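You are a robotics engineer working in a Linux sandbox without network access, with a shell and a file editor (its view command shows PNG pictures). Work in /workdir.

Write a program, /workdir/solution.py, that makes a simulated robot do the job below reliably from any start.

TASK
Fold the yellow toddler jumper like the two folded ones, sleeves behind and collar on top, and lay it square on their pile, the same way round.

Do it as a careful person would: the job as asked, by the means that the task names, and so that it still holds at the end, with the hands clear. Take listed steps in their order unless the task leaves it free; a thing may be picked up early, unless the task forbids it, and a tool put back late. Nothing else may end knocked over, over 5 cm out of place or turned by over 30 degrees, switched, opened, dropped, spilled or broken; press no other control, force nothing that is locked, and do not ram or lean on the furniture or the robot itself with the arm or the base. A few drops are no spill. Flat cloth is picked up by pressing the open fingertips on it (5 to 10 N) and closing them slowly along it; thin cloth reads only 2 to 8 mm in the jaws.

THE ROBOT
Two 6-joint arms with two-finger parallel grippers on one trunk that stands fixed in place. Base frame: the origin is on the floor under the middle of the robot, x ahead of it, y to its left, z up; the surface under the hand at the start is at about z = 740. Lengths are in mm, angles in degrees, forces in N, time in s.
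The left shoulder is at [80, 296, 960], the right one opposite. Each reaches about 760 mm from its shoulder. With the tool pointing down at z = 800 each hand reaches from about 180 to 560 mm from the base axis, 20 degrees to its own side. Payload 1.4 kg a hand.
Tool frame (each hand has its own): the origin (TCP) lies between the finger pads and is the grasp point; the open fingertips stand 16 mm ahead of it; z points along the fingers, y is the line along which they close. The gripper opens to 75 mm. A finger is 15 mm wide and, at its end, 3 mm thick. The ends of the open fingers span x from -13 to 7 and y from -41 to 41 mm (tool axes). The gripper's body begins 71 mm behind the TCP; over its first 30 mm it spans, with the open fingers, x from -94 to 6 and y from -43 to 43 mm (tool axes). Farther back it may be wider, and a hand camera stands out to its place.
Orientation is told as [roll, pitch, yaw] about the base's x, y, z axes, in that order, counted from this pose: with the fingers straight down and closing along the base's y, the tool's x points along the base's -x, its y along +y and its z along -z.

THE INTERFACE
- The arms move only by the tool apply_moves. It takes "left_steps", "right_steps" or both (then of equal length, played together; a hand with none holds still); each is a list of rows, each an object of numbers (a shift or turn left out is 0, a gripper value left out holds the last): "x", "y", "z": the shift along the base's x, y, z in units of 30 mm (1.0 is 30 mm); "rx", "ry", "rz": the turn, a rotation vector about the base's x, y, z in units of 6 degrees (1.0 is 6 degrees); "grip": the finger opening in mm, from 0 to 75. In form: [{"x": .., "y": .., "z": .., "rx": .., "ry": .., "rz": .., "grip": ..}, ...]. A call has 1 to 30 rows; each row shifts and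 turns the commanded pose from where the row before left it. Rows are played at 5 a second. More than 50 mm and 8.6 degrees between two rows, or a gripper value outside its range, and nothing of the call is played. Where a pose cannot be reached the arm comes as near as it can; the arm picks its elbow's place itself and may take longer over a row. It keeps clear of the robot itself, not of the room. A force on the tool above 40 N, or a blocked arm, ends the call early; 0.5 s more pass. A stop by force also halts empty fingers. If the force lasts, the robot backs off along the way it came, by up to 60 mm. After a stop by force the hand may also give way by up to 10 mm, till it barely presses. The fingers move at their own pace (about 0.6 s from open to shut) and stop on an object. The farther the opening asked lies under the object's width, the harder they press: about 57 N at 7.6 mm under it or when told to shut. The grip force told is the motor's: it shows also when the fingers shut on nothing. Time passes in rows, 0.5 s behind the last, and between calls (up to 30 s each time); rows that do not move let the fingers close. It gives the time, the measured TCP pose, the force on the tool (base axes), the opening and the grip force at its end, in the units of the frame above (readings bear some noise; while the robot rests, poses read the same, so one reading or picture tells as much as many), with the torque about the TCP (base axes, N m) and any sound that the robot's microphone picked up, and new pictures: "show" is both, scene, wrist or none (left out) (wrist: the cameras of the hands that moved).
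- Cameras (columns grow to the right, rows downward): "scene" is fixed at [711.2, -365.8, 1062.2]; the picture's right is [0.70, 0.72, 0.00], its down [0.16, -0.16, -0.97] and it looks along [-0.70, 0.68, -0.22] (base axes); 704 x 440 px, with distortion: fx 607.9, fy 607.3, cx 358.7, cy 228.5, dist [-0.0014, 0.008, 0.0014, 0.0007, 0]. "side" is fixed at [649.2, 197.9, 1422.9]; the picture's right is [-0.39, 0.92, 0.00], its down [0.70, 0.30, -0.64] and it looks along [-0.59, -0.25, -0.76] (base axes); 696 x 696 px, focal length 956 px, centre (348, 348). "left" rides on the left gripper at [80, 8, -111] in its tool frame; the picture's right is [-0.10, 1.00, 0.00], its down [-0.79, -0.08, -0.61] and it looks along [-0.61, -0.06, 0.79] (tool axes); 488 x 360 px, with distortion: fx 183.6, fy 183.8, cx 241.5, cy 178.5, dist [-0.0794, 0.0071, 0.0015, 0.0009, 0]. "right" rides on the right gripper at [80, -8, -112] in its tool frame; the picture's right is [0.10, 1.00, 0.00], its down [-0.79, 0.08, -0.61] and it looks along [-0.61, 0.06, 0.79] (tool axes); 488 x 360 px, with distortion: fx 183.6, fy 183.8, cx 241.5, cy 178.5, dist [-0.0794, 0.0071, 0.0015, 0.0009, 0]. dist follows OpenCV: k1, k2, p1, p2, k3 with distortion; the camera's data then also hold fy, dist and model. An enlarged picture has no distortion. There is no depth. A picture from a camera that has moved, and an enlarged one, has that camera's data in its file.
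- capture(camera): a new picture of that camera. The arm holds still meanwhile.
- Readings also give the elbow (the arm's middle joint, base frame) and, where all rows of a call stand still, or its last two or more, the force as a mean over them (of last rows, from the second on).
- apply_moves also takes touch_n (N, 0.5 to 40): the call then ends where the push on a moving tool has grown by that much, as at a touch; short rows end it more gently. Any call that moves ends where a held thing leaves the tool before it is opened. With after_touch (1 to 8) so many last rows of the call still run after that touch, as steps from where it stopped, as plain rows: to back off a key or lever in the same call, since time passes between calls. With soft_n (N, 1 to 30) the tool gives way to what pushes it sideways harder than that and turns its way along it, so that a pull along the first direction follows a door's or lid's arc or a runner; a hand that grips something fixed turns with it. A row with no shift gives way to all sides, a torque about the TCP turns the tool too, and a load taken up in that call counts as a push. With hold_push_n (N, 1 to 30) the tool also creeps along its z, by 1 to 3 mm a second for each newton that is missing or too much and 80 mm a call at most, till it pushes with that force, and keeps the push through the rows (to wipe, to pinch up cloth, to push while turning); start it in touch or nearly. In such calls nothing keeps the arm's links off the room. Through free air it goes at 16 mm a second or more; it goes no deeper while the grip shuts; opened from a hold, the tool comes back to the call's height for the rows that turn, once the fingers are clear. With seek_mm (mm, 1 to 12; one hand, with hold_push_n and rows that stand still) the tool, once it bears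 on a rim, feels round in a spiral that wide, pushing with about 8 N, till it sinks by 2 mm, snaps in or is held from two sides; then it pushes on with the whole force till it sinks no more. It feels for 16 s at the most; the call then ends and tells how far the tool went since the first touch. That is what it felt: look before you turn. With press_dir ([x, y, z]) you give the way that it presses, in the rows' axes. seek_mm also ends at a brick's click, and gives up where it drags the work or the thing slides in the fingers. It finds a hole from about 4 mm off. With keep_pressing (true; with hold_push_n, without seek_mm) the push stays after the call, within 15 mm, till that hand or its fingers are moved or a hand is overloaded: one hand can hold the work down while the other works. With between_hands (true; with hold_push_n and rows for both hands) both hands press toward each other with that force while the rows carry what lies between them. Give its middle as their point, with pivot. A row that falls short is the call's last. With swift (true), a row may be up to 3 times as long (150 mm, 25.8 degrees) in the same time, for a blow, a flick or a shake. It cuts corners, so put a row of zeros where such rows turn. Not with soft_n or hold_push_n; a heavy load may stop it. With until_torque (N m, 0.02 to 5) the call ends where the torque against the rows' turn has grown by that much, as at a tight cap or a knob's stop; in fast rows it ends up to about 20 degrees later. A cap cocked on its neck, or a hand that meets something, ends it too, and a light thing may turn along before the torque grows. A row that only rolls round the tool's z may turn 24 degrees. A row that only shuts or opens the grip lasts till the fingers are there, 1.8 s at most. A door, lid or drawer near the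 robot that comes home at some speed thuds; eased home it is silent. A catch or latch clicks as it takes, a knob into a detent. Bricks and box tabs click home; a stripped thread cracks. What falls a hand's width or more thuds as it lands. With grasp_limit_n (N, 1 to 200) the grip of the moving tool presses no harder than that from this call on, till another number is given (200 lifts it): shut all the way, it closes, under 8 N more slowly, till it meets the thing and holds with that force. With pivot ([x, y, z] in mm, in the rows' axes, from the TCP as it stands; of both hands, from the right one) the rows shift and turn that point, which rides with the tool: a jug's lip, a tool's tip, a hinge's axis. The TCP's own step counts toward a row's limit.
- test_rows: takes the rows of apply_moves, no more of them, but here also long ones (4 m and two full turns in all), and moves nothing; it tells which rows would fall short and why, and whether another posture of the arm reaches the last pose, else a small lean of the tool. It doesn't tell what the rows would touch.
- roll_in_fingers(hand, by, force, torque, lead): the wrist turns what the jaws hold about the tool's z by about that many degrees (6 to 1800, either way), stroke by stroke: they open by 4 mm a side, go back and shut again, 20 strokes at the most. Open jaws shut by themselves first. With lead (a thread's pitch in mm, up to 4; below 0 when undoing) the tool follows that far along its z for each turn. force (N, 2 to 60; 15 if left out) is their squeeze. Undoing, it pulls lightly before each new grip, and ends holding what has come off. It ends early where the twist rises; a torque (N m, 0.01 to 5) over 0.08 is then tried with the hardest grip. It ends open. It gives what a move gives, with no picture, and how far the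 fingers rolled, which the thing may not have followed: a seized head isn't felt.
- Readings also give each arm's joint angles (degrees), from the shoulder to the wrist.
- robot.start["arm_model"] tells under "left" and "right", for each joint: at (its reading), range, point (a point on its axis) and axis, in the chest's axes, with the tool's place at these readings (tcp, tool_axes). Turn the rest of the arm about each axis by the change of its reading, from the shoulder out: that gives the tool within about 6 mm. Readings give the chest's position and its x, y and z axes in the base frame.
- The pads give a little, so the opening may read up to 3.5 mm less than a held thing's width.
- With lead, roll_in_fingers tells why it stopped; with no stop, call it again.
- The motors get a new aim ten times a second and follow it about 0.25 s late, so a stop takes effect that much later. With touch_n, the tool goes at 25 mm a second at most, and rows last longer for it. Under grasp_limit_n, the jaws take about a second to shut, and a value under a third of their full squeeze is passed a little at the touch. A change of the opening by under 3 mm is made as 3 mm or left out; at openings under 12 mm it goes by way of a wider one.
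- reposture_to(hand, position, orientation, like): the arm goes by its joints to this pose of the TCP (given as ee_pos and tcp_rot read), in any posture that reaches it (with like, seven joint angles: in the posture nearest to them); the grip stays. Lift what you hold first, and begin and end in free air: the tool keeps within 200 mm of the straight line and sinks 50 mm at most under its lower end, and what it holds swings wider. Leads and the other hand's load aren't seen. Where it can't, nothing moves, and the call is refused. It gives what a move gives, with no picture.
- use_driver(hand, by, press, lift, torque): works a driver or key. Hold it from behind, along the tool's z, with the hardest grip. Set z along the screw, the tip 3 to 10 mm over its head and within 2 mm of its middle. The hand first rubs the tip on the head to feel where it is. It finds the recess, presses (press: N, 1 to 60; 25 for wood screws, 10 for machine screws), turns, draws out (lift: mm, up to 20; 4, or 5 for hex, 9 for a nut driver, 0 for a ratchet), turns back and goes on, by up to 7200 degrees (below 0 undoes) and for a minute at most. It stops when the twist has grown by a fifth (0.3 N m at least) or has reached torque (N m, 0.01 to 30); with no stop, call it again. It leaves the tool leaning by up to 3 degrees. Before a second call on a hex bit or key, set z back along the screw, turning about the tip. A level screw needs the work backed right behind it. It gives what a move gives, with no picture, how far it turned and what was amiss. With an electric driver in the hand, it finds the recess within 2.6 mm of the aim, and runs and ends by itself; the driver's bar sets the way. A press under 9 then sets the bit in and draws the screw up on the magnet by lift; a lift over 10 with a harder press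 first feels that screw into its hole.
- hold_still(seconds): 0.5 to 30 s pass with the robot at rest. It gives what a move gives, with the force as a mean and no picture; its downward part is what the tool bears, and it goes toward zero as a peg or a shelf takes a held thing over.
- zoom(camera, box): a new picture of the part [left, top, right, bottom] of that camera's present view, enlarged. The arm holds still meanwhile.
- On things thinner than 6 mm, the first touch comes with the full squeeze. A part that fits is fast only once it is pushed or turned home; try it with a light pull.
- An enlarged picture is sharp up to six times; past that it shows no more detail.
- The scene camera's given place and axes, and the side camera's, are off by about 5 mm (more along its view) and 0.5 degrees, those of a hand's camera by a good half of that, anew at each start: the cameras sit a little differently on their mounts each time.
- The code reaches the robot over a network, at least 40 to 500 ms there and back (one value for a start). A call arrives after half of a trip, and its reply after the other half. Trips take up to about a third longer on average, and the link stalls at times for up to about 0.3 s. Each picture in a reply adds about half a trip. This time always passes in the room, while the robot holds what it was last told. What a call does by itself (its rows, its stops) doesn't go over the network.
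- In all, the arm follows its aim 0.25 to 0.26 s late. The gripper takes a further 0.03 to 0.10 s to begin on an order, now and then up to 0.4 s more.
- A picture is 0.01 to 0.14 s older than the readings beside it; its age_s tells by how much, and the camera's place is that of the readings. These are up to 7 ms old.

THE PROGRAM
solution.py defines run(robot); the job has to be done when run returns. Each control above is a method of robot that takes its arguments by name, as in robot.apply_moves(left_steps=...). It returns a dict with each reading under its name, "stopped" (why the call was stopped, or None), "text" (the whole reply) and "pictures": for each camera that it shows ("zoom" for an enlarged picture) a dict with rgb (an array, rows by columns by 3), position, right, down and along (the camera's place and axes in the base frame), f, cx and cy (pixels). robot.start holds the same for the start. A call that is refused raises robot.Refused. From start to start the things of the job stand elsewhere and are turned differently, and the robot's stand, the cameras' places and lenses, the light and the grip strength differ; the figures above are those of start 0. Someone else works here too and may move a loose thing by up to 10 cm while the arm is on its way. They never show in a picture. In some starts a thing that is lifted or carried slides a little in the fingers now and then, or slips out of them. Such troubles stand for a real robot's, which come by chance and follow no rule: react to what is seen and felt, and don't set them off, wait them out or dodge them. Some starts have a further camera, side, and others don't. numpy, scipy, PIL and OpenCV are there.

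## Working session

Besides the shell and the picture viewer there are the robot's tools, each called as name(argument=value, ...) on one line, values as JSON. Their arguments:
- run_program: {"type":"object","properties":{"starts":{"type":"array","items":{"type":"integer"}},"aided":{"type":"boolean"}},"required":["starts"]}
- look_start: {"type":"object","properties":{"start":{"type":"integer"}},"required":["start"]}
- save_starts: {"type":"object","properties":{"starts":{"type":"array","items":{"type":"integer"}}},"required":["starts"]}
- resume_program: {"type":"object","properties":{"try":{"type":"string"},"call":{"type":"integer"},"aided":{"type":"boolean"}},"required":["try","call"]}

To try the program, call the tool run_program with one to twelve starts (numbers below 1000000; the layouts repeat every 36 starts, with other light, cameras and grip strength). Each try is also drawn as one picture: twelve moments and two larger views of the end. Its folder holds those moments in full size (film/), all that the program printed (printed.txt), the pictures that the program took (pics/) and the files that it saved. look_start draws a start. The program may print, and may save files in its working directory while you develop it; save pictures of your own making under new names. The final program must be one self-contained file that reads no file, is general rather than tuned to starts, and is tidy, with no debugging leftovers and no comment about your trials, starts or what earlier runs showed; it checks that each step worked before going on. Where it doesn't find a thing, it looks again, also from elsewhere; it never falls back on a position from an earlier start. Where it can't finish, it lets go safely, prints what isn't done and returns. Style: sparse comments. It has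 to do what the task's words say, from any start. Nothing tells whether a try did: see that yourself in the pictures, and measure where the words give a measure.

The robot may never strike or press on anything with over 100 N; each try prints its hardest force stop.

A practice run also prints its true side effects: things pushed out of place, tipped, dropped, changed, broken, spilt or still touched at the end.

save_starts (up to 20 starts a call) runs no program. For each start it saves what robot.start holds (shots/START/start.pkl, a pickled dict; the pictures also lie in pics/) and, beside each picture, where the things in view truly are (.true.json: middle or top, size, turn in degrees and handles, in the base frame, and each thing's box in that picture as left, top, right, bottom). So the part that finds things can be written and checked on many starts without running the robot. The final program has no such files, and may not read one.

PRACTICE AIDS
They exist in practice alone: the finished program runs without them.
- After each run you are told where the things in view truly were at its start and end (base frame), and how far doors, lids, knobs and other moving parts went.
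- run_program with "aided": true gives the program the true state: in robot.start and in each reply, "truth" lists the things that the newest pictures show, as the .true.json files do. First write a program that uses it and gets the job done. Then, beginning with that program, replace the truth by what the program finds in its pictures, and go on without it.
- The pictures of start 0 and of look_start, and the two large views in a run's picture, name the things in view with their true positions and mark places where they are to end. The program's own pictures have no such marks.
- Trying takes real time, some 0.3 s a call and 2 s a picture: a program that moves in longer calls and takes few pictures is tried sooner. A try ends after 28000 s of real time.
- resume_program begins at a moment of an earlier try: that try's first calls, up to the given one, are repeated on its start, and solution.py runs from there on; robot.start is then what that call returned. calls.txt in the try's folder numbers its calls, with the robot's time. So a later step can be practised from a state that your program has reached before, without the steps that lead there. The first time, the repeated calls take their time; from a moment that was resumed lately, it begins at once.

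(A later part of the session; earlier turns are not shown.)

run_program(starts=[36,37,38,39,40,41,42,43,45,46,47,48], aided=true)

```text
start 36: the program ran to its end; ended at 196 s after 92 calls; force stops 0; side effects: none; picture: runs/028_start36/film.png
truly, at the start (base frame, mm): yellow toddler jumper middle [359.0, 101.0, 742.0], its own corners (two of the hem, then the upper outer ends) [[259.0, 454.0, 746.0], [257.0, -252.0, 746.0], [500.0, -64.0, 741.0], [501.0, 265.0, 741.0]], the middle of its top edge [542.0, 100.0, 742.0], 100% lying open; folded toddler jumper middle [302.0, -454.0, 778.0], turned -89.0 degrees; folded toddler jumper middle [296.0, -447.0, 753.0], turned -91.0 degrees
truly, at the end (base frame, mm): yellow toddler jumper middle [280.0, -465.0, 804.0], its own corners (two of the hem, then the upper outer ends) [[304.0, -406.0, 802.0], [278.0, -563.0, 794.0], [350.0, -515.0, 804.0], [358.0, -394.0, 804.0]], the middle of its top edge [386.0, -483.0, 806.0], 25% lying open; folded toddler jumper middle [300.0, -454.0, 778.0], turned -89.0 degrees; folded toddler jumper middle [295.0, -447.0, 753.0], turned -92.0 degrees; green muslin middle [358.0, -751.0, 758.0], its own corners [[346.0, -754.0, 741.0], [320.0, -832.0, 741.0], [426.0, -805.0, 741.0], [457.0, -673.0, 741.0]], 29% lying open
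lay_on_pile was cut short: out of reach

start 37: the program ran to its end; ended at 255 s after 109 calls; force stops 0; side effects: none; picture: runs/028_start37/film.png
truly, at the start (base frame, mm): yellow toddler jumper middle [442.0, 12.0, 742.0], its own corners (two of the hem, then the upper outer ends) [[362.0, 371.0, 746.0], [320.0, -334.0, 746.0], [574.0, -160.0, 741.0], [593.0, 168.0, 741.0]], the middle of its top edge [625.0, 1.0, 742.0], 100% lying open; folded toddler jumper middle [352.0, -554.0, 778.0], turned -89.0 degrees; folded toddler jumper middle [346.0, -547.0, 753.0], turned -91.0 degrees
truly, at the end (base frame, mm): yellow toddler jumper middle [337.0, -560.0, 803.0], its own corners (two of the hem, then the upper outer ends) [[347.0, -507.0, 801.0], [368.0, -626.0, 803.0], [436.0, -608.0, 792.0], [425.0, -509.0, 793.0]], the middle of its top edge [453.0, -551.0, 778.0], 26% lying open; folded toddler jumper middle [352.0, -554.0, 778.0], turned -89.0 degrees; folded toddler jumper middle [346.0, -547.0, 753.0], turned -91.0 degrees; green muslin middle [408.0, -851.0, 758.0], its own corners [[396.0, -854.0, 741.0], [370.0, -932.0, 741.0], [476.0, -905.0, 741.0], [507.0, -773.0, 741.0]], 29% lying open

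start 38: the program ran to its end; ended at 235 s after 98 calls; force stops 0; side effects: none; picture: runs/028_start38/film.png
truly, at the start (base frame, mm): yellow toddler jumper middle [430.0, 66.0, 742.0], its own corners (two of the hem, then the upper outer ends) [[313.0, 414.0, 746.0], [346.0, -291.0, 746.0], [579.0, -91.0, 741.0], [564.0, 237.0, 741.0]], the middle of its top edge [613.0, 75.0, 742.0], 100% lying open; folded toddler jumper middle [352.0, -504.0, 778.0], turned -89.0 degrees; folded toddler jumper middle [346.0, -497.0, 753.0], turned -91.0 degrees
truly, at the end (base frame, mm): yellow toddler jumper middle [337.0, -516.0, 804.0], its own corners (two of the hem, then the upper outer ends) [[368.0, -463.0, 796.0], [377.0, -565.0, 798.0], [424.0, -568.0, 800.0], [419.0, -463.0, 798.0]], the middle of its top edge [448.0, -532.0, 786.0], 26% lying open; folded toddler jumper middle [352.0, -504.0, 778.0], turned -89.0 degrees; folded toddler jumper middle [346.0, -497.0, 753.0], turned -91.0 degrees; green muslin middle [408.0, -801.0, 758.0], its own corners [[396.0, -804.0, 741.0], [370.0, -882.0, 741.0], [476.0, -855.0, 741.0], [507.0, -723.0, 741.0]], 29% lying open

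start 39: the program ran to its end; ended at 204 s after 92 calls; force stops 0; side effects: none; picture: runs/028_start39/film.png
truly, at the start (base frame, mm): yellow toddler jumper middle [466.0, -47.0, 742.0], its own corners (two of the hem, then the upper outer ends) [[368.0, 307.0, 746.0], [363.0, -399.0, 746.0], [606.0, -212.0, 741.0], [609.0, 116.0, 741.0]], the middle of its top edge [649.0, -48.0, 742.0], 100% lying open; folded toddler jumper middle [352.0, -604.0, 778.0], turned -89.0 degrees; folded toddler jumper middle [346.0, -597.0, 753.0], turned -91.0 degrees
truly, at the end (base frame, mm): yellow toddler jumper middle [359.0, -673.0, 797.0], its own corners (two of the hem, then the upper outer ends) [[418.0, -664.0, 806.0], [382.0, -716.0, 765.0], [381.0, -721.0, 741.0], [447.0, -694.0, 776.0]], the middle of its top edge [424.0, -732.0, 742.0], 22% lying open; folded toddler jumper middle [349.0, -605.0, 778.0], turned -90.0 degrees; folded toddler jumper middle [344.0, -598.0, 753.0], turned -92.0 degrees; green muslin middle [408.0, -901.0, 758.0], its own corners [[396.0, -904.0, 741.0], [370.0, -982.0, 741.0], [476.0, -955.0, 741.0], [507.0, -823.0, 741.0]], 29% lying open

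start 40: the program ran to its end; ended at 245 s after 98 calls; force stops 0; side effects: none; picture: runs/028_start40/film.png
truly, at the start (base frame, mm): yellow toddler jumper middle [441.0, 1.0, 742.0], its own corners (two of the hem, then the upper outer ends) [[350.0, 357.0, 746.0], [330.0, -349.0, 746.0], [578.0, -167.0, 741.0], [587.0, 161.0, 741.0]], the middle of its top edge [624.0, -4.0, 742.0], 100% lying open; folded toddler jumper middle [352.0, -554.0, 778.0], turned -89.0 degrees; folded toddler jumper middle [346.0, -547.0, 753.0], turned -91.0 degrees
truly, at the end (base frame, mm): yellow toddler jumper middle [334.0, -566.0, 804.0], its own corners (two of the hem, then the upper outer ends) [[356.0, -542.0, 797.0], [321.0, -634.0, 809.0], [422.0, -607.0, 793.0], [422.0, -535.0, 794.0]], the middle of its top edge [451.0, -581.0, 785.0], 25% lying open; folded toddler jumper middle [352.0, -554.0, 778.0], turned -89.0 degrees; folded toddler jumper middle [346.0, -547.0, 753.0], turned -91.0 degrees; green muslin middle [408.0, -851.0, 758.0], its own corners [[396.0, -854.0, 741.0], [370.0, -932.0, 741.0], [476.0, -905.0, 741.0], [507.0, -773.0, 741.0]], 29% lying open

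start 41: the program ran to its end; ended at 208 s after 92 calls; force stops 0; side effects: none; picture: runs/028_start41/film.png
truly, at the start (base frame, mm): yellow toddler jumper middle [380.0, 68.0, 742.0], its own corners (two of the hem, then the upper outer ends) [[299.0, 426.0, 746.0], [260.0, -279.0, 746.0], [512.0, -104.0, 741.0], [531.0, 224.0, 741.0]], the middle of its top edge [563.0, 58.0, 742.0], 100% lying open; folded toddler jumper middle [302.0, -504.0, 778.0], turned -89.0 degrees; folded toddler jumper middle [296.0, -497.0, 753.0], turned -91.0 degrees
truly, at the end (base frame, mm): yellow toddler jumper middle [276.0, -521.0, 805.0], its own corners (two of the hem, then the upper outer ends) [[237.0, -413.0, 802.0], [314.0, -556.0, 799.0], [328.0, -600.0, 805.0], [354.0, -502.0, 798.0]], the middle of its top edge [386.0, -541.0, 784.0], 23% lying open; folded toddler jumper middle [292.0, -506.0, 778.0], turned -91.0 degrees; folded toddler jumper middle [288.0, -499.0, 753.0], turned -94.0 degrees; green muslin middle [358.0, -801.0, 758.0], its own corners [[346.0, -804.0, 741.0], [320.0, -882.0, 741.0], [426.0, -855.0, 741.0], [457.0, -723.0, 741.0]], 29% lying open

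start 42: the program ran to its end; ended at 218 s after 92 calls; force stops 0; side effects: none; picture: runs/028_start42/film.png
truly, at the start (base frame, mm): yellow toddler jumper middle [463.0, -100.0, 742.0], its own corners (two of the hem, then the upper outer ends) [[362.0, 253.0, 746.0], [362.0, -453.0, 746.0], [605.0, -265.0, 741.0], [605.0, 64.0, 741.0]], the middle of its top edge [646.0, -100.0, 742.0], 100% lying open; folded toddler jumper middle [402.0, -604.0, 778.0], turned -89.0 degrees; folded toddler jumper middle [396.0, -597.0, 753.0], turned -91.0 degrees
truly, at the end (base frame, mm): yellow toddler jumper middle [382.0, -619.0, 804.0], its own corners (two of the hem, then the upper outer ends) [[417.0, -566.0, 799.0], [422.0, -651.0, 797.0], [455.0, -701.0, 803.0], [442.0, -578.0, 796.0]], the middle of its top edge [485.0, -619.0, 804.0], 24% lying open; folded toddler jumper middle [401.0, -604.0, 778.0], turned -89.0 degrees; folded toddler jumper middle [396.0, -597.0, 753.0], turned -91.0 degrees; green muslin middle [458.0, -901.0, 758.0], its own corners [[446.0, -904.0, 741.0], [420.0, -982.0, 741.0], [526.0, -955.0, 741.0], [557.0, -823.0, 741.0]], 29% lying open

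start 43: the program ran to its end; ended at 196 s after 92 calls; force stops 0; side effects: none; picture: runs/028_start43/film.png
truly, at the start (base frame, mm): yellow toddler jumper middle [413.0, 50.0, 742.0], its own corners (two of the hem, then the upper outer ends) [[312.0, 403.0, 746.0], [312.0, -303.0, 746.0], [555.0, -115.0, 741.0], [555.0, 214.0, 741.0]], the middle of its top edge [596.0, 50.0, 742.0], 100% lying open
truly, at the end (base frame, mm): yellow toddler jumper middle [332.0, -462.0, 805.0], its own corners (two of the hem, then the upper outer ends) [[367.0, -440.0, 796.0], [375.0, -506.0, 801.0], [413.0, -504.0, 802.0], [405.0, -419.0, 797.0]], the middle of its top edge [439.0, -460.0, 793.0], 23% lying open; folded toddler jumper middle [352.0, -454.0, 778.0], turned -89.0 degrees; folded toddler jumper middle [346.0, -447.0, 753.0], turned -91.0 degrees; green muslin middle [408.0, -751.0, 758.0], its own corners [[396.0, -754.0, 741.0], [370.0, -832.0, 741.0], [476.0, -805.0, 741.0], [507.0, -673.0, 741.0]], 29% lying open

start 45: the program ran to its end; ended at 235 s after 92 calls; force stops 0; side effects: none; picture: runs/028_start45/film.png
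truly, at the start (base frame, mm): yellow toddler jumper middle [363.0, -100.0, 742.0], its own corners (two of the hem, then the upper outer ends) [[262.0, 253.0, 746.0], [262.0, -453.0, 746.0], [505.0, -264.0, 741.0], [505.0, 64.0, 741.0]], the middle of its top edge [546.0, -100.0, 742.0], 100% lying open; folded toddler jumper middle [302.0, -604.0, 778.0], turned -89.0 degrees; folded toddler jumper middle [296.0, -597.0, 753.0], turned -91.0 degrees
truly, at the end (base frame, mm): yellow toddler jumper middle [287.0, -615.0, 804.0], its own corners (two of the hem, then the upper outer ends) [[316.0, -570.0, 798.0], [319.0, -655.0, 799.0], [371.0, -653.0, 798.0], [365.0, -595.0, 797.0]], the middle of its top edge [396.0, -625.0, 788.0], 24% lying open; folded toddler jumper middle [301.0, -604.0, 778.0], turned -89.0 degrees; folded toddler jumper middle [295.0, -597.0, 753.0], turned -91.0 degrees; green muslin middle [358.0, -901.0, 758.0], its own corners [[346.0, -904.0, 741.0], [320.0, -982.0, 741.0], [426.0, -955.0, 741.0], [457.0, -823.0, 741.0]], 29% lying open

start 46: the program ran to its end; ended at 233 s after 103 calls; force stops 0; side effects: none; picture: runs/028_start46/film.png
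truly, at the start (base frame, mm): yellow toddler jumper middle [463.0, -50.0, 742.0], its own corners (two of the hem, then the upper outer ends) [[362.0, 303.0, 746.0], [362.0, -403.0, 746.0], [605.0, -215.0, 741.0], [605.0, 114.0, 741.0]], the middle of its top edge [646.0, -50.0, 742.0], 100% lying open; folded toddler jumper middle [402.0, -554.0, 778.0], turned -89.0 degrees; folded toddler jumper middle [396.0, -547.0, 753.0], turned -91.0 degrees
truly, at the end (base frame, mm): yellow toddler jumper middle [380.0, -563.0, 805.0], its own corners (two of the hem, then the upper outer ends) [[360.0, -467.0, 801.0], [376.0, -660.0, 809.0], [462.0, -602.0, 798.0], [436.0, -479.0, 804.0]], the middle of its top edge [492.0, -573.0, 792.0], 24% lying open; folded toddler jumper middle [402.0, -554.0, 778.0], turned -89.0 degrees; folded toddler jumper middle [396.0, -547.0, 753.0], turned -91.0 degrees; green muslin middle [458.0, -851.0, 758.0], its own corners [[446.0, -854.0, 741.0], [420.0, -932.0, 741.0], [526.0, -905.0, 741.0], [557.0, -773.0, 741.0]], 29% lying open

start 47: the program ran to its end; ended at 207 s after 94 calls; force stops 0; side effects: none; picture: runs/028_start47/film.png
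truly, at the start (base frame, mm): yellow toddler jumper middle [363.0, 50.0, 742.0], its own corners (two of the hem, then the upper outer ends) [[262.0, 403.0, 746.0], [262.0, -303.0, 746.0], [505.0, -114.0, 741.0], [505.0, 214.0, 741.0]], the middle of its top edge [546.0, 50.0, 742.0], 100% lying open; folded toddler jumper middle [302.0, -454.0, 778.0], turned -89.0 degrees; folded toddler jumper middle [296.0, -447.0, 753.0], turned -91.0 degrees
truly, at the end (base frame, mm): yellow toddler jumper middle [282.0, -462.0, 804.0], its own corners (two of the hem, then the upper outer ends) [[319.0, -416.0, 799.0], [329.0, -512.0, 797.0], [367.0, -521.0, 805.0], [344.0, -425.0, 796.0]], the middle of its top edge [391.0, -458.0, 792.0], 25% lying open; folded toddler jumper middle [302.0, -454.0, 778.0], turned -89.0 degrees; folded toddler jumper middle [296.0, -447.0, 753.0], turned -91.0 degrees; green muslin middle [358.0, -751.0, 758.0], its own corners [[346.0, -754.0, 741.0], [320.0, -832.0, 741.0], [426.0, -805.0, 741.0], [457.0, -673.0, 741.0]], 29% lying open
lay_on_pile was cut short: out of reach

start 48: the program ran to its end; ended at 194 s after 80 calls; force stops 1, the hardest at 40 N; side effects: none; picture: runs/028_start48/film.png
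truly, at the start (base frame, mm): yellow toddler jumper middle [463.0, 50.0, 742.0], its own corners (two of the hem, then the upper outer ends) [[362.0, 403.0, 746.0], [362.0, -303.0, 746.0], [605.0, -114.0, 741.0], [605.0, 214.0, 741.0]], the middle of its top edge [646.0, 50.0, 742.0], 100% lying open; folded toddler jumper middle [402.0, -454.0, 778.0], turned -89.0 degrees; folded toddler jumper middle [396.0, -446.0, 753.0], turned -91.0 degrees
truly, at the end (base frame, mm): yellow toddler jumper middle [412.0, -19.0, 749.0], its own corners (two of the hem, then the upper outer ends) [[529.0, 50.0, 750.0], [550.0, -47.0, 753.0], [271.0, -67.0, 747.0], [268.0, -4.0, 745.0]], the middle of its top edge [232.0, -37.0, 742.0], 45% lying open; folded toddler jumper middle [402.0, -454.0, 778.0], turned -89.0 degrees; folded toddler jumper middle [396.0, -446.0, 753.0], turned -91.0 degrees
fold_in_half was cut short: out of reach
fold_in_half was cut short: out of reach
fold_in_half was cut short: stopped in row 4 (left hand): the force on the tool passed its limit at 40 N (the readings are from after the stop); the commanded pose is now the measured one
FAILED 80 Failed('it could not be folded in half') []
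```

```bash
cd /workdir/dev; S=36,37,38,39,40,41,42,43,45,46,47,48; python3 tv.py 028 $S survey:2 230 1.4 7 c; cp ../v/a.png ../v/b.png; python3 tv.py 028 $S survey:3 220 1.35 7 c; cp ../v/a.png ../v/c.png;  python3 tv.py 028 $S check_pile 150 0.92; for s in ${S//,/ }; do echo $s $(grep "NOTE" ../runs/028_start$s/log.txt | grep "variant\|widths\|turn in\|pinch\|cuff\|strip\|packet\|clamp\|on pile\|STOP" | sed 's/NOTE //; s/{.*//' | tr '\n' ';' | cut -c1-820); echo; done
```

```text
36 variant 0 ;pinch 0 [3.5, 3.6];pinch 0 [2.1, 1.8];widths [[157, 176, 191, 186, 161, 144, 129], [156, 179, 199, 204, 186, 172, 127]];turn in left [180. 193. 175. -10.];pinch 0 [2.0];turn in right [180. 204. 175. -21.];pinch 0 [4.3];widths [[108, 109, 97, 96, 93, 92, 93], [84, 82, 81, 82, 93, 88, 90]];strip middle [423. 15.] yaw 11.2 size 357 x 181 out 15 spots 19 6 hem 357;pinch 0 [1.8, 1.7];packet middle [531. 36.] yaw 11.5 size 177 x 195 out 10;clamp 9.2 [454. 67. 713.];STOP out of reach;on pile middle [ 302. -471.] yaw 3.8 size 173 x 196 out 11 off [ -1. -15.];

37 variant 0 ;pinch 0 [3.4, 3.7];pinch 0 [2.7, 2.7];widths [[167, 188, 207, 206, 174, 151, 132], [145, 185, 202, 212, 194, 174, 158]];turn in left [180. 212. 175. -29.];pinch 0 [3.7];turn in right [180. 207. 175. -24.];pinch 0 [3.7];widths [[93, 85, 86, 88, 91, 94, 97], [83, 86, 81, 82, 99, 93, 91]];cuff right [289. 94.];pinch 0 [3.7];widths [[88, 85, 86, 89, 91, 94, 97], [82, 85, 83, 84, 86, 93, 88]];strip middle [425. 0.] yaw 9.9 size 357 x 175 out 11 spots 16 16 hem 357;pinch 0 [0.0, 2.4];pinch 1 [3.1, 3.4];packet middle [544. 20.] yaw 10.2 size 192 x 191 out 11;clamp 8.2 [461. 52. 713.];on pile middle [ 363. -553.] yaw 3.9 size 184 x 186 out 8 off [ 3. -4.];

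38 variant 0 ;pinch 0 [2.8, 2.8];pinch 0 [2.4, 2.4];widths [[155, 172, 189, 194, 173, 159, 124], [161, 183, 200, 210, 189, 171, 129]];turn in left [180. 197. 175. -14.];pinch 0 [3.6];turn in right [180. 207. 175. -24.];pinch 0 [4.0];widths [[100, 84, 85, 89, 92, 93, 96], [84, 85, 85, 88, 89, 92, 94]];strip middle [424. 6.] yaw 10.5 size 358 x 181 out 9 spots 24 11 hem 357;pinch 0 [0.0, 0.0];pinch 1 [2.4, 3.6];packet middle [534. 26.] yaw 16.2 size 179 x 202 out 14;clamp 8.4 [454. 54. 715.];on pile middle [ 347. -517.] yaw -1.3 size 178 x 198 out 8 off [ 3. -12.];

39 variant 3 ;pinch 0 [3.2, 3.4];pinch 0 [2.3, 2.1];widths [[166, 192, 205, 209, 194, 177, 133], [152, 172, 181, 189, 165, 149, 122]];turn in left [180. 212. 175. -29.];pinch 0 [3.4];turn in right [180. 188. 175. -5.];pinch 0 [3.4];widths [[91, 85, 84, 88, 95, 99, 102], [81, 83, 75, 77, 80, 80, 82]];strip middle [417. -4.] yaw 13.1 size 357 x 171 out 12 spots 19 13 hem 357;pinch 0 [2.9, 2.5];packet middle [531. 26.] yaw 15.0 size 178 x 190 out 12;clamp 23.2 [452. 55. 714.];on pile middle [ 354. -659.] yaw -44.8 size 122 x 194 out 20 off [ 12. -54.];

40 variant 1 ;pinch 0 [3.3, 3.7];pinch 0 [1.9, 2.2];widths [[156, 178, 201, 207, 184, 167, 121], [164, 184, 205, 207, 185, 170, 132]];turn in left [180. 208. 175. -25.];pinch 0 [3.7];turn in right [180. 210. 175. -27.];pinch 0 [4.4];widths [[91, 85, 80, 84, 87, 91, 94], [80, 81, 81, 85, 89, 92, 94]];strip middle [424. 3.] yaw 10.3 size 356 x 169 out 16 spots 20 11 hem 356;pinch 0 [3.0, 0.0];pinch 1 [4.1, 4.1];packet middle [544. 30.] yaw 13.9 size 188 x 193 out 14;clamp 8.1 [461. 59. 713.];on pile middle [ 350. -562.] yaw 0.2 size 182 x 187 out 6 off [ 3. -9.];

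41 variant 2 ;pinch 0 [2.6, 3.1];pinch 0 [1.7, 2.2];widths [[156, 182, 204, 216, 203, 188, 117], [164, 189, 209, 208, 182, 162, 134]];turn in left [180. 212. 175. -29.];pinch 0 [4.6];turn in right [180. 216. 175. -33.];pinch 0 [3.8];widths [[85, 81, 81, 86, 100, 92, 94], [81, 86, 86, 88, 89, 93, 96]];strip middle [426. -3.] yaw 9.3 size 355 x 170 out 21 spots 15 17 hem 355;pinch 0 [2.2, 2.4];packet middle [541. 23.] yaw 7.2 size 179 x 196 out 12;clamp 9.4 [466. 58. 712.];on pile middle [ 287. -519.] yaw -0.4 size 178 x 191 out 8 off [ -2. -11.];

42 variant 1 ;pinch 0 [3.6, 3.6];pinch 0 [2.1, 2.1];widths [[162, 188, 206, 215, 195, 168, 127], [160, 172, 193, 185, 172, 161, 128]];turn in left [180. 213. 175. -30.];pinch 0 [3.9];turn in right [170. 193. 165. -10.];pinch 0 [1.8];widths [[83, 81, 78, 79, 87, 93, 96], [103, 101, 98, 98, 95, 94, 97]];strip middle [424. -8.] yaw 11.7 size 355 x 183 out 13 spots 11 19 hem 355;pinch 0 [1.8, 3.3];packet middle [535. 16.] yaw 10.4 size 177 x 196 out 10;clamp 8.4 [459. 49. 714.];on pile middle [ 386. -621.] yaw -0.6 size 177 x 195 out 8 off [ 1. -15.];

43 variant 0 ;pinch 0 [3.7, 3.4];pinch 0 [1.9, 1.9];widths [[163, 179, 201, 200, 177, 161, 132], [154, 177, 194, 198, 174, 152, 123]];turn in left [180. 206. 175. -23.];pinch 0 [3.7];turn in right [180. 198. 175. -15.];pinch 0 [4.0];widths [[86, 82, 82, 82, 87, 92, 95], [85, 86, 84, 84, 83, 86, 89]];strip middle [421. -3.] yaw 10.9 size 357 x 171 out 12 spots 16 15 hem 356;pinch 0 [1.9, 3.1];packet middle [537. 22.] yaw 17.2 size 179 x 188 out 13;clamp 9.3 [456. 48. 715.];on pile middle [ 354. -462.] yaw 2.1 size 176 x 183 out 11 off [-1. -7.];

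45 variant 2 ;pinch 0 [3.6, 3.4];pinch 0 [2.4, 2.6];widths [[157, 184, 205, 216, 200, 186, 124], [158, 184, 204, 208, 187, 169, 128]];turn in left [180. 212. 175. -29.];pinch 0 [3.9];turn in right [180. 210. 175. -27.];pinch 0 [3.7];widths [[83, 80, 79, 79, 83, 90, 92], [82, 82, 79, 81, 85, 87, 89]];strip middle [418. -1.] yaw 10.6 size 357 x 165 out 14 spots 17 16 hem 357;pinch 0 [3.7, 2.6];packet middle [537. 25.] yaw 12.0 size 182 x 188 out 9;clamp 8.7 [458. 56. 714.];on pile middle [ 305. -611.] yaw -1.1 size 175 x 187 out 8 off [ 3. -9.];

46 variant 3 ;pinch 0 [3.5, 3.5];pinch 0 [2.6, 2.2];widths [[163, 182, 189, 190, 177, 163, 131], [150, 182, 198, 210, 204, 189, 177]];turn in left [180. 197. 175. -14.];pinch 0 [4.0];turn in right [180. 205. 175. -22.];pinch 0 [3.2];widths [[91, 90, 79, 81, 93, 84, 83], [82, 84, 83, 84, 110, 89, 93]];cuff right [252. 104.];pinch 0 [3.0];widths [[88, 90, 79, 81, 94, 84, 84], [84, 85, 84, 84, 85, 89, 93]];strip middle [424. 7.] yaw 12.2 size 358 x 171 out 12 spots 14 15 hem 358;pinch 0 [2.7, 4.2];packet middle [546. 32.] yaw 16.3 size 182 x 186 out 11;clamp 9.3 [464. 58. 713.];on pile middle [ 396. -566.] yaw -0.0 size 177 x 179 out 9 off [ 2. -11.];

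47 variant 0 ;pinch 0 [3.6, 3.6];pinch 0 [2.0, 2.2];widths [[153, 178, 197, 201, 179, 162, 124], [156, 178, 192, 193, 170, 155, 129]];turn in left [180. 202. 175. -19.];pinch 0 [4.2];turn in right [180. 197. 175. -14.];pinch 0 [3.8];widths [[84, 81, 78, 81, 84, 90, 92], [95, 96, 95, 98, 95, 97, 97]];strip middle [423. -8.] yaw 11.2 size 357 x 179 out 11 spots 11 18 hem 357;pinch 0 [1.9, 2.4];packet middle [535. 17.] yaw 12.4 size 179 x 199 out 12;clamp 8.6 [457. 49. 714.];STOP out of reach;on pile middle [ 291. -461.] yaw -0.2 size 176 x 190 out 8 off [ 0. -10.];

48 variant 0 ;pinch 0 [3.4, 3.8];pinch 0 [2.3, 4.2];widths [[164, 191, 214, 218, 195, 169, 133], [135, 174, 194, 194, 163, 146, 121]];turn in left [180. 220. 175. -37.];pinch 0 [3.4];turn in right [180. 198. 175. -15.];pinch 0 [3.8];widths [[88, 81, 80, 81, 86, 92, 97], [90, 88, 85, 86, 83, 86, 84]];strip middle [416. -11.] yaw 10.0 size 357 x 170 out 12 spots 15 17 hem 356;STOP out of reach;strip middle [412. -12.] yaw 10.0 size 350 x 178 out 12 spots 12 14 hem 350;STOP out of reach;strip middle [412. -11.] yaw 10.1 size 350 x 178 out 14 spots 12 14 hem 350;STOP stopped in row 4 (left hand): the force on the tool passed its limit at 40 N (the readings are from after the stop); the commanded pose is now the measured one;
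```

View /workdir/v/b.png

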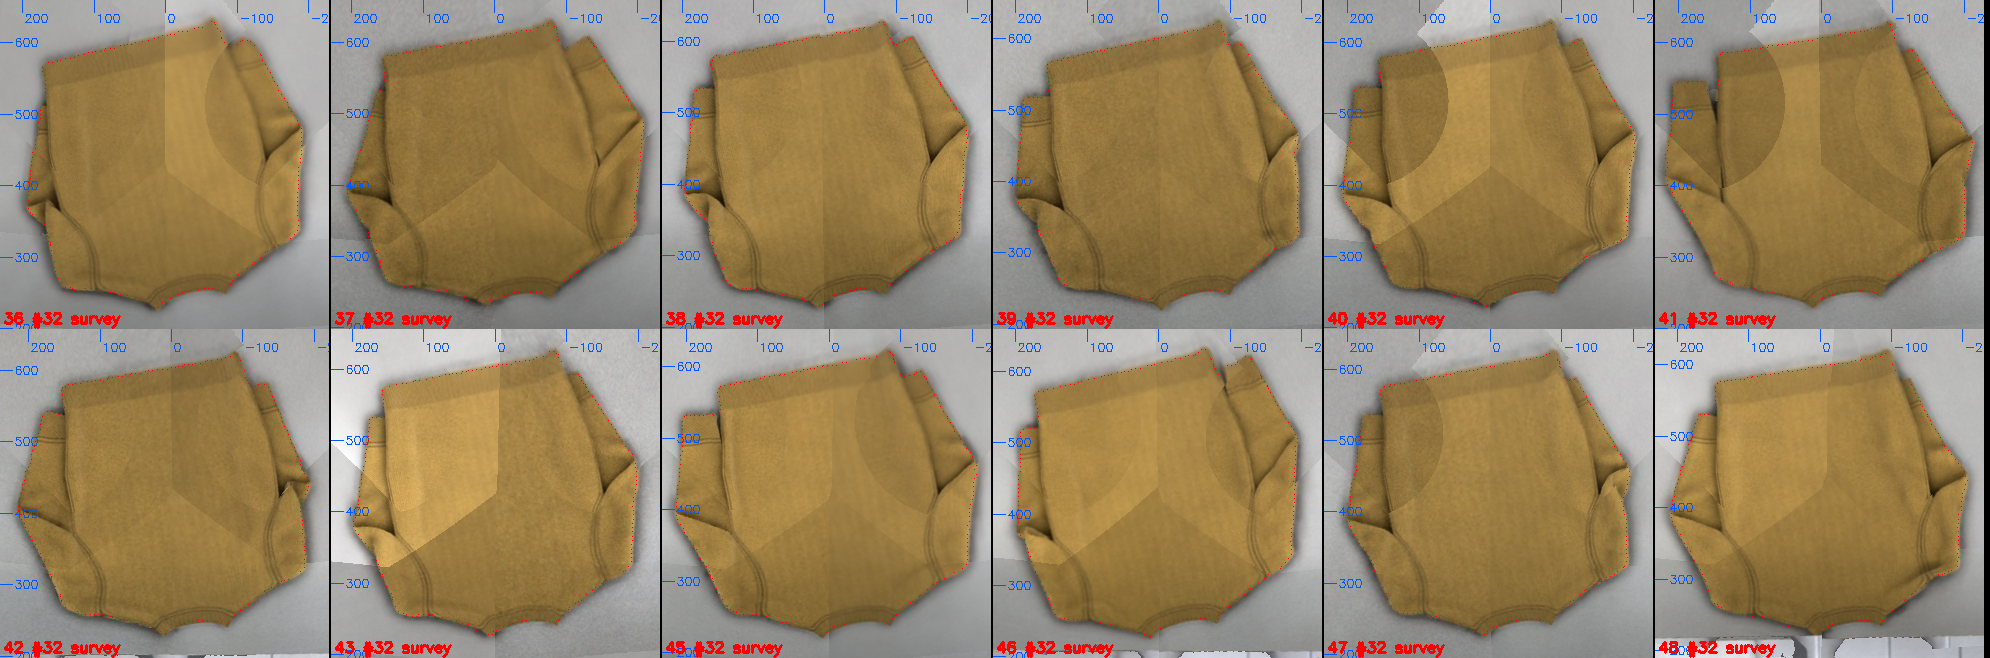

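View /workdir/v/c.png

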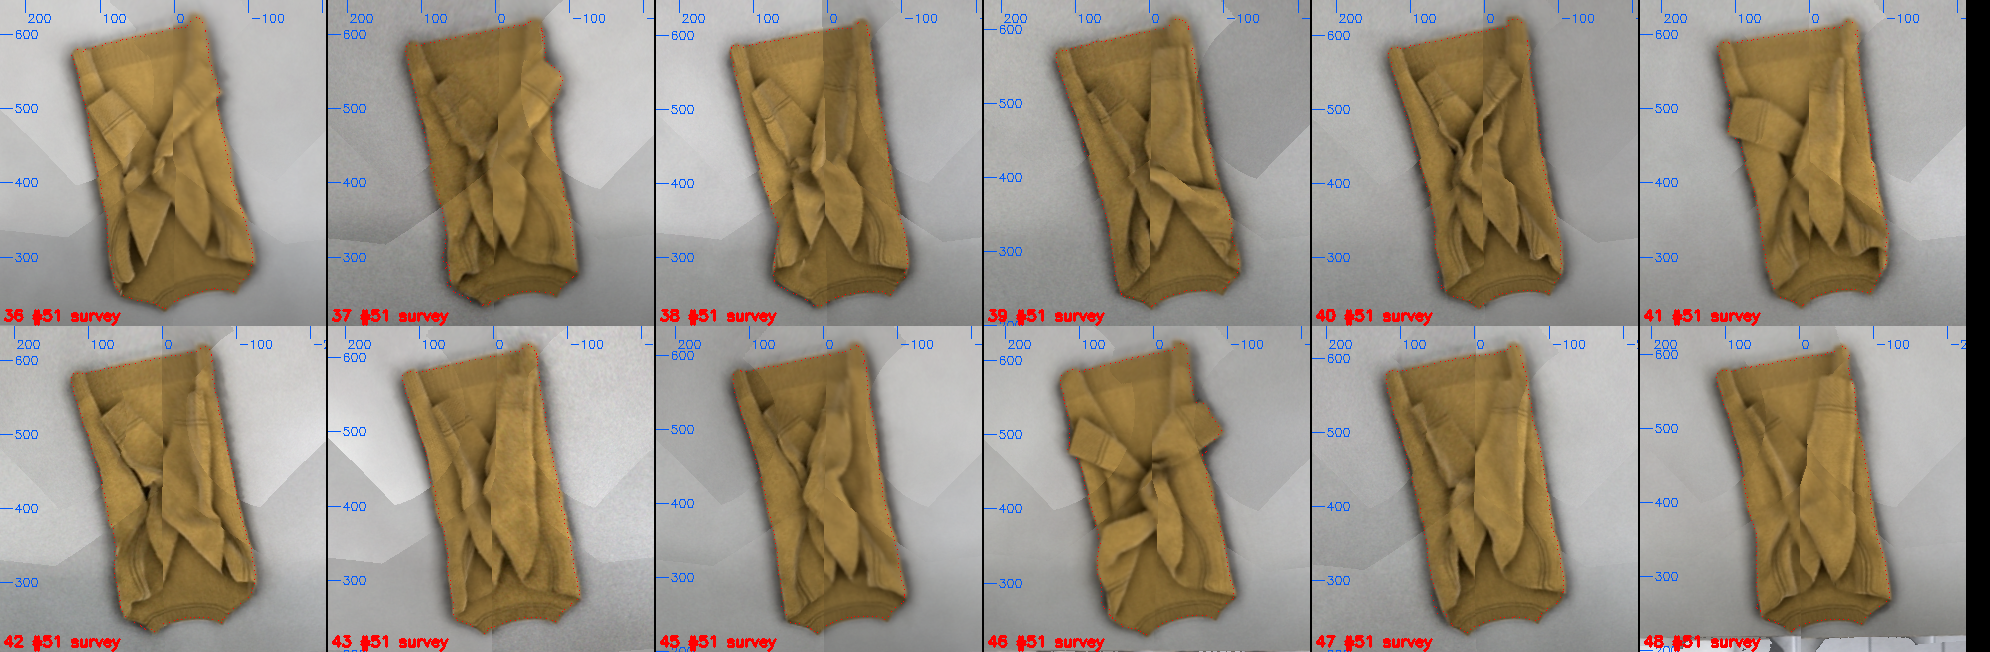

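View /workdir/v/a.png

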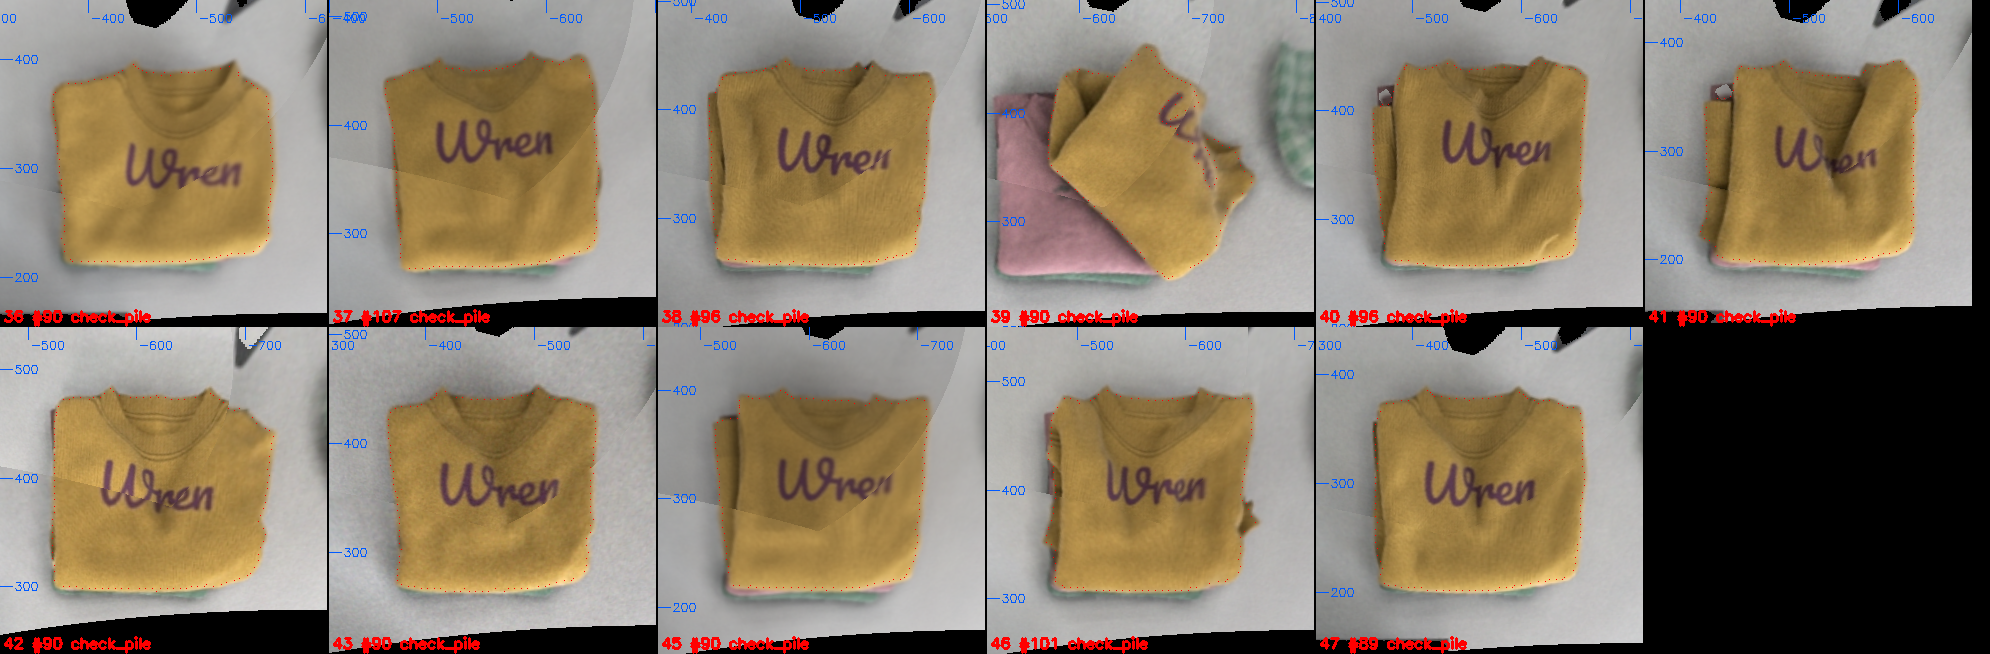

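```bash
cd /workdir/dev; ls ../runs/028_start40/film; for s in 36 47 48; do echo == $s; grep -B3 -A1 "    | \|stopped in" ../runs/028_start$s/log.txt | grep -v "^--" | cut -c1-330 | grep -B3 "reach\|stopped in" | tail -14; done; echo == 39; grep -A4 "lay_on_pile" ../runs/028_start39/log.txt | grep -v capture | cut -c1-200 | head -40
```

```text
00_0s.png
01_21s.png
02_43s.png
03_63s.png
04_86s.png
05_105s.png
06_125s.png
07_150s.png
08_180s.png
09_216s.png
10_228s.png
11_245s.png
== 36
    r 10 tip [ 240.8 -413.8  812.9] [38.2, 32.9, -71.9] err [ 8.7 -3.1  5.4] F [2.6, -0.6, 3.3] w 8.5 56.6
#84 lay_on_pile capture t=None real 1526 
#85 lay_on_pile capture t=None real 1531 
#86 lay_on_pile apply_moves t=187.9 real 1580 stopped in row 4 (right hand): the arm was blocked (arm near the robot's body); the commanded pose is now the measured one
    r 4 tip [ 224.7 -412.6  813.7] [36.6, 33.7, -73.3] err [14.2 -1.7 -5.8] F [1.1, 0.5, 0.1] w 50.3 0.0
    | right hand out of reach, approached as far as the arm can: row 4 (row 4: the arm would meet the robot's body; short by 5.0 mm and 0.0 degrees)
#87 lay_on_pile apply_moves t=189.4 real 1624 
    r 4 tip [ 223.4 -410.8  811.9] [35.4, 34.7, -73.5] err [12.9  0.1 -7.7] F [0.2, -0.1, 0.4] w 28.3 0.2
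    | right hand out of reach, approached as far as the arm can: row 2 (row 2: the arm would meet the robot's body; short by 5.0 mm and 0.0 degrees)
NOTE STOP out of reach
== 47
#85 lay_on_pile capture t=None real 1572 
#86 lay_on_pile apply_moves t=199.6 real 1617 
    r 4 tip [ 208.1 -403.4  804.1] [12.5, 35.1, -79.5] err [13.6 -0.4 -0.7] F [1.3, 0.1, 0.8] w 39.4 0.5
    | right hand out of reach, approached as far as the arm can: row 3 (row 3: the arm would meet the robot's body; short by 5.0 mm and 0.0 degrees)
NOTE STOP out of reach
== 48
    | left hand out of reach, approached as far as the arm can: row 6 (row 6: the arm would meet the robot's body; short by 13.0 mm and 3.0 degrees)
NOTE STOP out of reach
#66 fold_in_half/take/pinch apply_moves t=164.2 real 867 
    l 6 tip [219.9  20.8 754.5] [5.1, -35.0, -89.8] err [ 16.  -23.7  21.4] F [-1.1, 5.1, 12.9] w 35.7 0.0
    r 6 tip [ 255.8 -127.9  739.2] [1.2, -30.4, 106.7] err [14.2 14.4  7. ] F [0.1, -1.5, 8.2] w 36.1 0.4
    | left hand out of reach, approached as far as the arm can: row 5 (row 5: the arm would meet the robot's body; short by 9.0 mm and 2.0 degrees)
NOTE STOP out of reach
#74 fold_in_half/take/pinch apply_moves t=181.5 real 912 
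    l 1 tip [219.6  20.  774.1] [5.8, -34.7, -90.0] err [-1.4  1.7 -3.5] F [0.2, 0.3, 0.9] w 36.1 0.1
    r 1 tip [ 255.3 -128.4  765.3] [1.2, -30.5, 106.4] err [-1.5 -3.1 -1.9] F [0.0, 0.8, -0.2] w 36.1 0.0
#75 fold_in_half/take/pinch apply_moves t=182.9 real 923 stopped in row 4 (left hand): the force on the tool passed its limit at 40 N (the readings are from after the stop); the commanded pose is now the measured one
    l 6 tip [220.1  18.6 755.9] [5.9, -34.8, -90.1] err [ 16.3 -25.9  22.9] F [-0.4, 1.8, 2.1] w 36.1 0.1
    r 6 tip [ 256.4 -126.7  745.2] [0.9, -30.6, 106.6] err [14.7 15.6 12.9] F [1.3, 0.4, -0.5] w 36.1 0.1
NOTE STOP stopped in row 4 (left hand): the force on the tool passed its limit at 40 N (the readings are from after the stop); the commanded pose is now the measured one
== 39
#69 lay_on_pile apply_moves t=171.8 real 959 
    l 14 tip [334.  288.1 909.1] [-0.2, 0.0, -11.6] err [-1.6  1.  -2.1] F [0.0, -1.4, -0.5] w 66.1 0.0
    r 14 tip [437.9  62.1 851.9] [30.6, 34.7, -52.7] err [-3.8 -1.6 -0.2] F [-1.1, -0.9, 1.8] w 66.1 0.0
#70 lay_on_pile/unmoved/look apply_moves t=173.4 real 961 
    l 5 tip [334.1 288.1 909.1] [-0.2, 0.0, -11.6] err [-1.5  1.  -2.1] F [0.7, 0.4, -0.2] w 66.1 0.0
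    r 5 tip [439.5  63.3 799.1] [13.1, 37.7, -62.8] err [-0.9  0.   0.2] F [-0.4, -0.2, 0.9] w 66.1 0.0
NOTE moved? 74 [ 4.2  6.2 16.5]
#71 lay_on_pile apply_moves t=175.5 real 999 
    r 7 tip [440.   63.2 752.5] [12.7, 37.4, -62.8] err [15.5 16.5 36.4] F [-0.9, -1.2, 8.0] w 65.9 0.0
#72 lay_on_pile apply_moves t=178.1 real 1065 
    r 10 tip [463.4  72.1 755.9] [9.8, 38.0, -64.8] err [ 8.5 14.8 38.7] F [-1.7, -0.7, 9.3] w 23.2 58.6
NOTE clamp 23.2 [452.  55. 714.]
#73 lay_on_pile apply_moves t=181.4 real 1130 
    r 13 tip [515.6  85.9 967.5] [48.5, 27.9, -43.7] err [ -0.7  -3.3 -13.9] F [1.0, 0.9, -0.4] w 22.6 55.6
#77 lay_on_pile apply_moves t=188.2 real 1229 
    r 26 tip [ 460.  -556.5  954.6] [60.8, 11.6, -57.6] err [-1.6  2.1 -8.2] F [0.0, 1.2, -0.8] w 19.2 60.0
test every row is in reach
NOTE end 30
#80 lay_on_pile apply_moves t=191.5 real 1273 
    r 11 tip [ 362.2 -560.8  880.2] [51.6, 20.9, -60.9] err [ 0.5 -0.1 -3.1] F [0.3, -1.1, -0.8] w 18.4 59.0
#83 lay_on_pile apply_moves t=194.4 real 1320 
    r 10 tip [ 279.1 -565.   807.3] [37.9, 28.8, -67.0] err [ 7.9 -2.7  6. ] F [0.6, 0.9, 2.9] w 18.1 55.8
#86 lay_on_pile apply_moves t=196.2 real 1362 
    r 4 tip [ 250.2 -562.2  810.1] [36.5, 30.6, -68.5] err [ 0.9  0.3 -3.5] F [0.2, -2.3, -0.8] w 50.0 0.0
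#87 lay_on_pile apply_moves t=197.6 real 1377 
    r 4 tip [ 248.9 -561.5  860.5] [42.6, 24.1, -65.5] err [-0.2  1.2 -3.5] F [0.8, -2.0, -1.4] w 50.0 0.0
#90 check_pile/look apply_moves t=201.3 real 1385 
TRUTH {'centre': [359.0, -673.0, 797.0], 'corners': [[363.0, -790.0, 750.0], [487.0, -670.0, 772.0], [374.0, -572.0, 800.0], [254.0, -677.0, 803.0]], 'top_z': 830.0, 'neck': [424.0, -732.0, 742.0], 'l
    r 14 tip [ 334.8 -589.7  985.9] [-4.4, -5.6, -0.4] err [-0.7  0.7 -4.3] F [1.0, 0.0, -0.9] w 75.0 0.1
#91 check_pile/look apply_moves t=203.6 real 1389 
```

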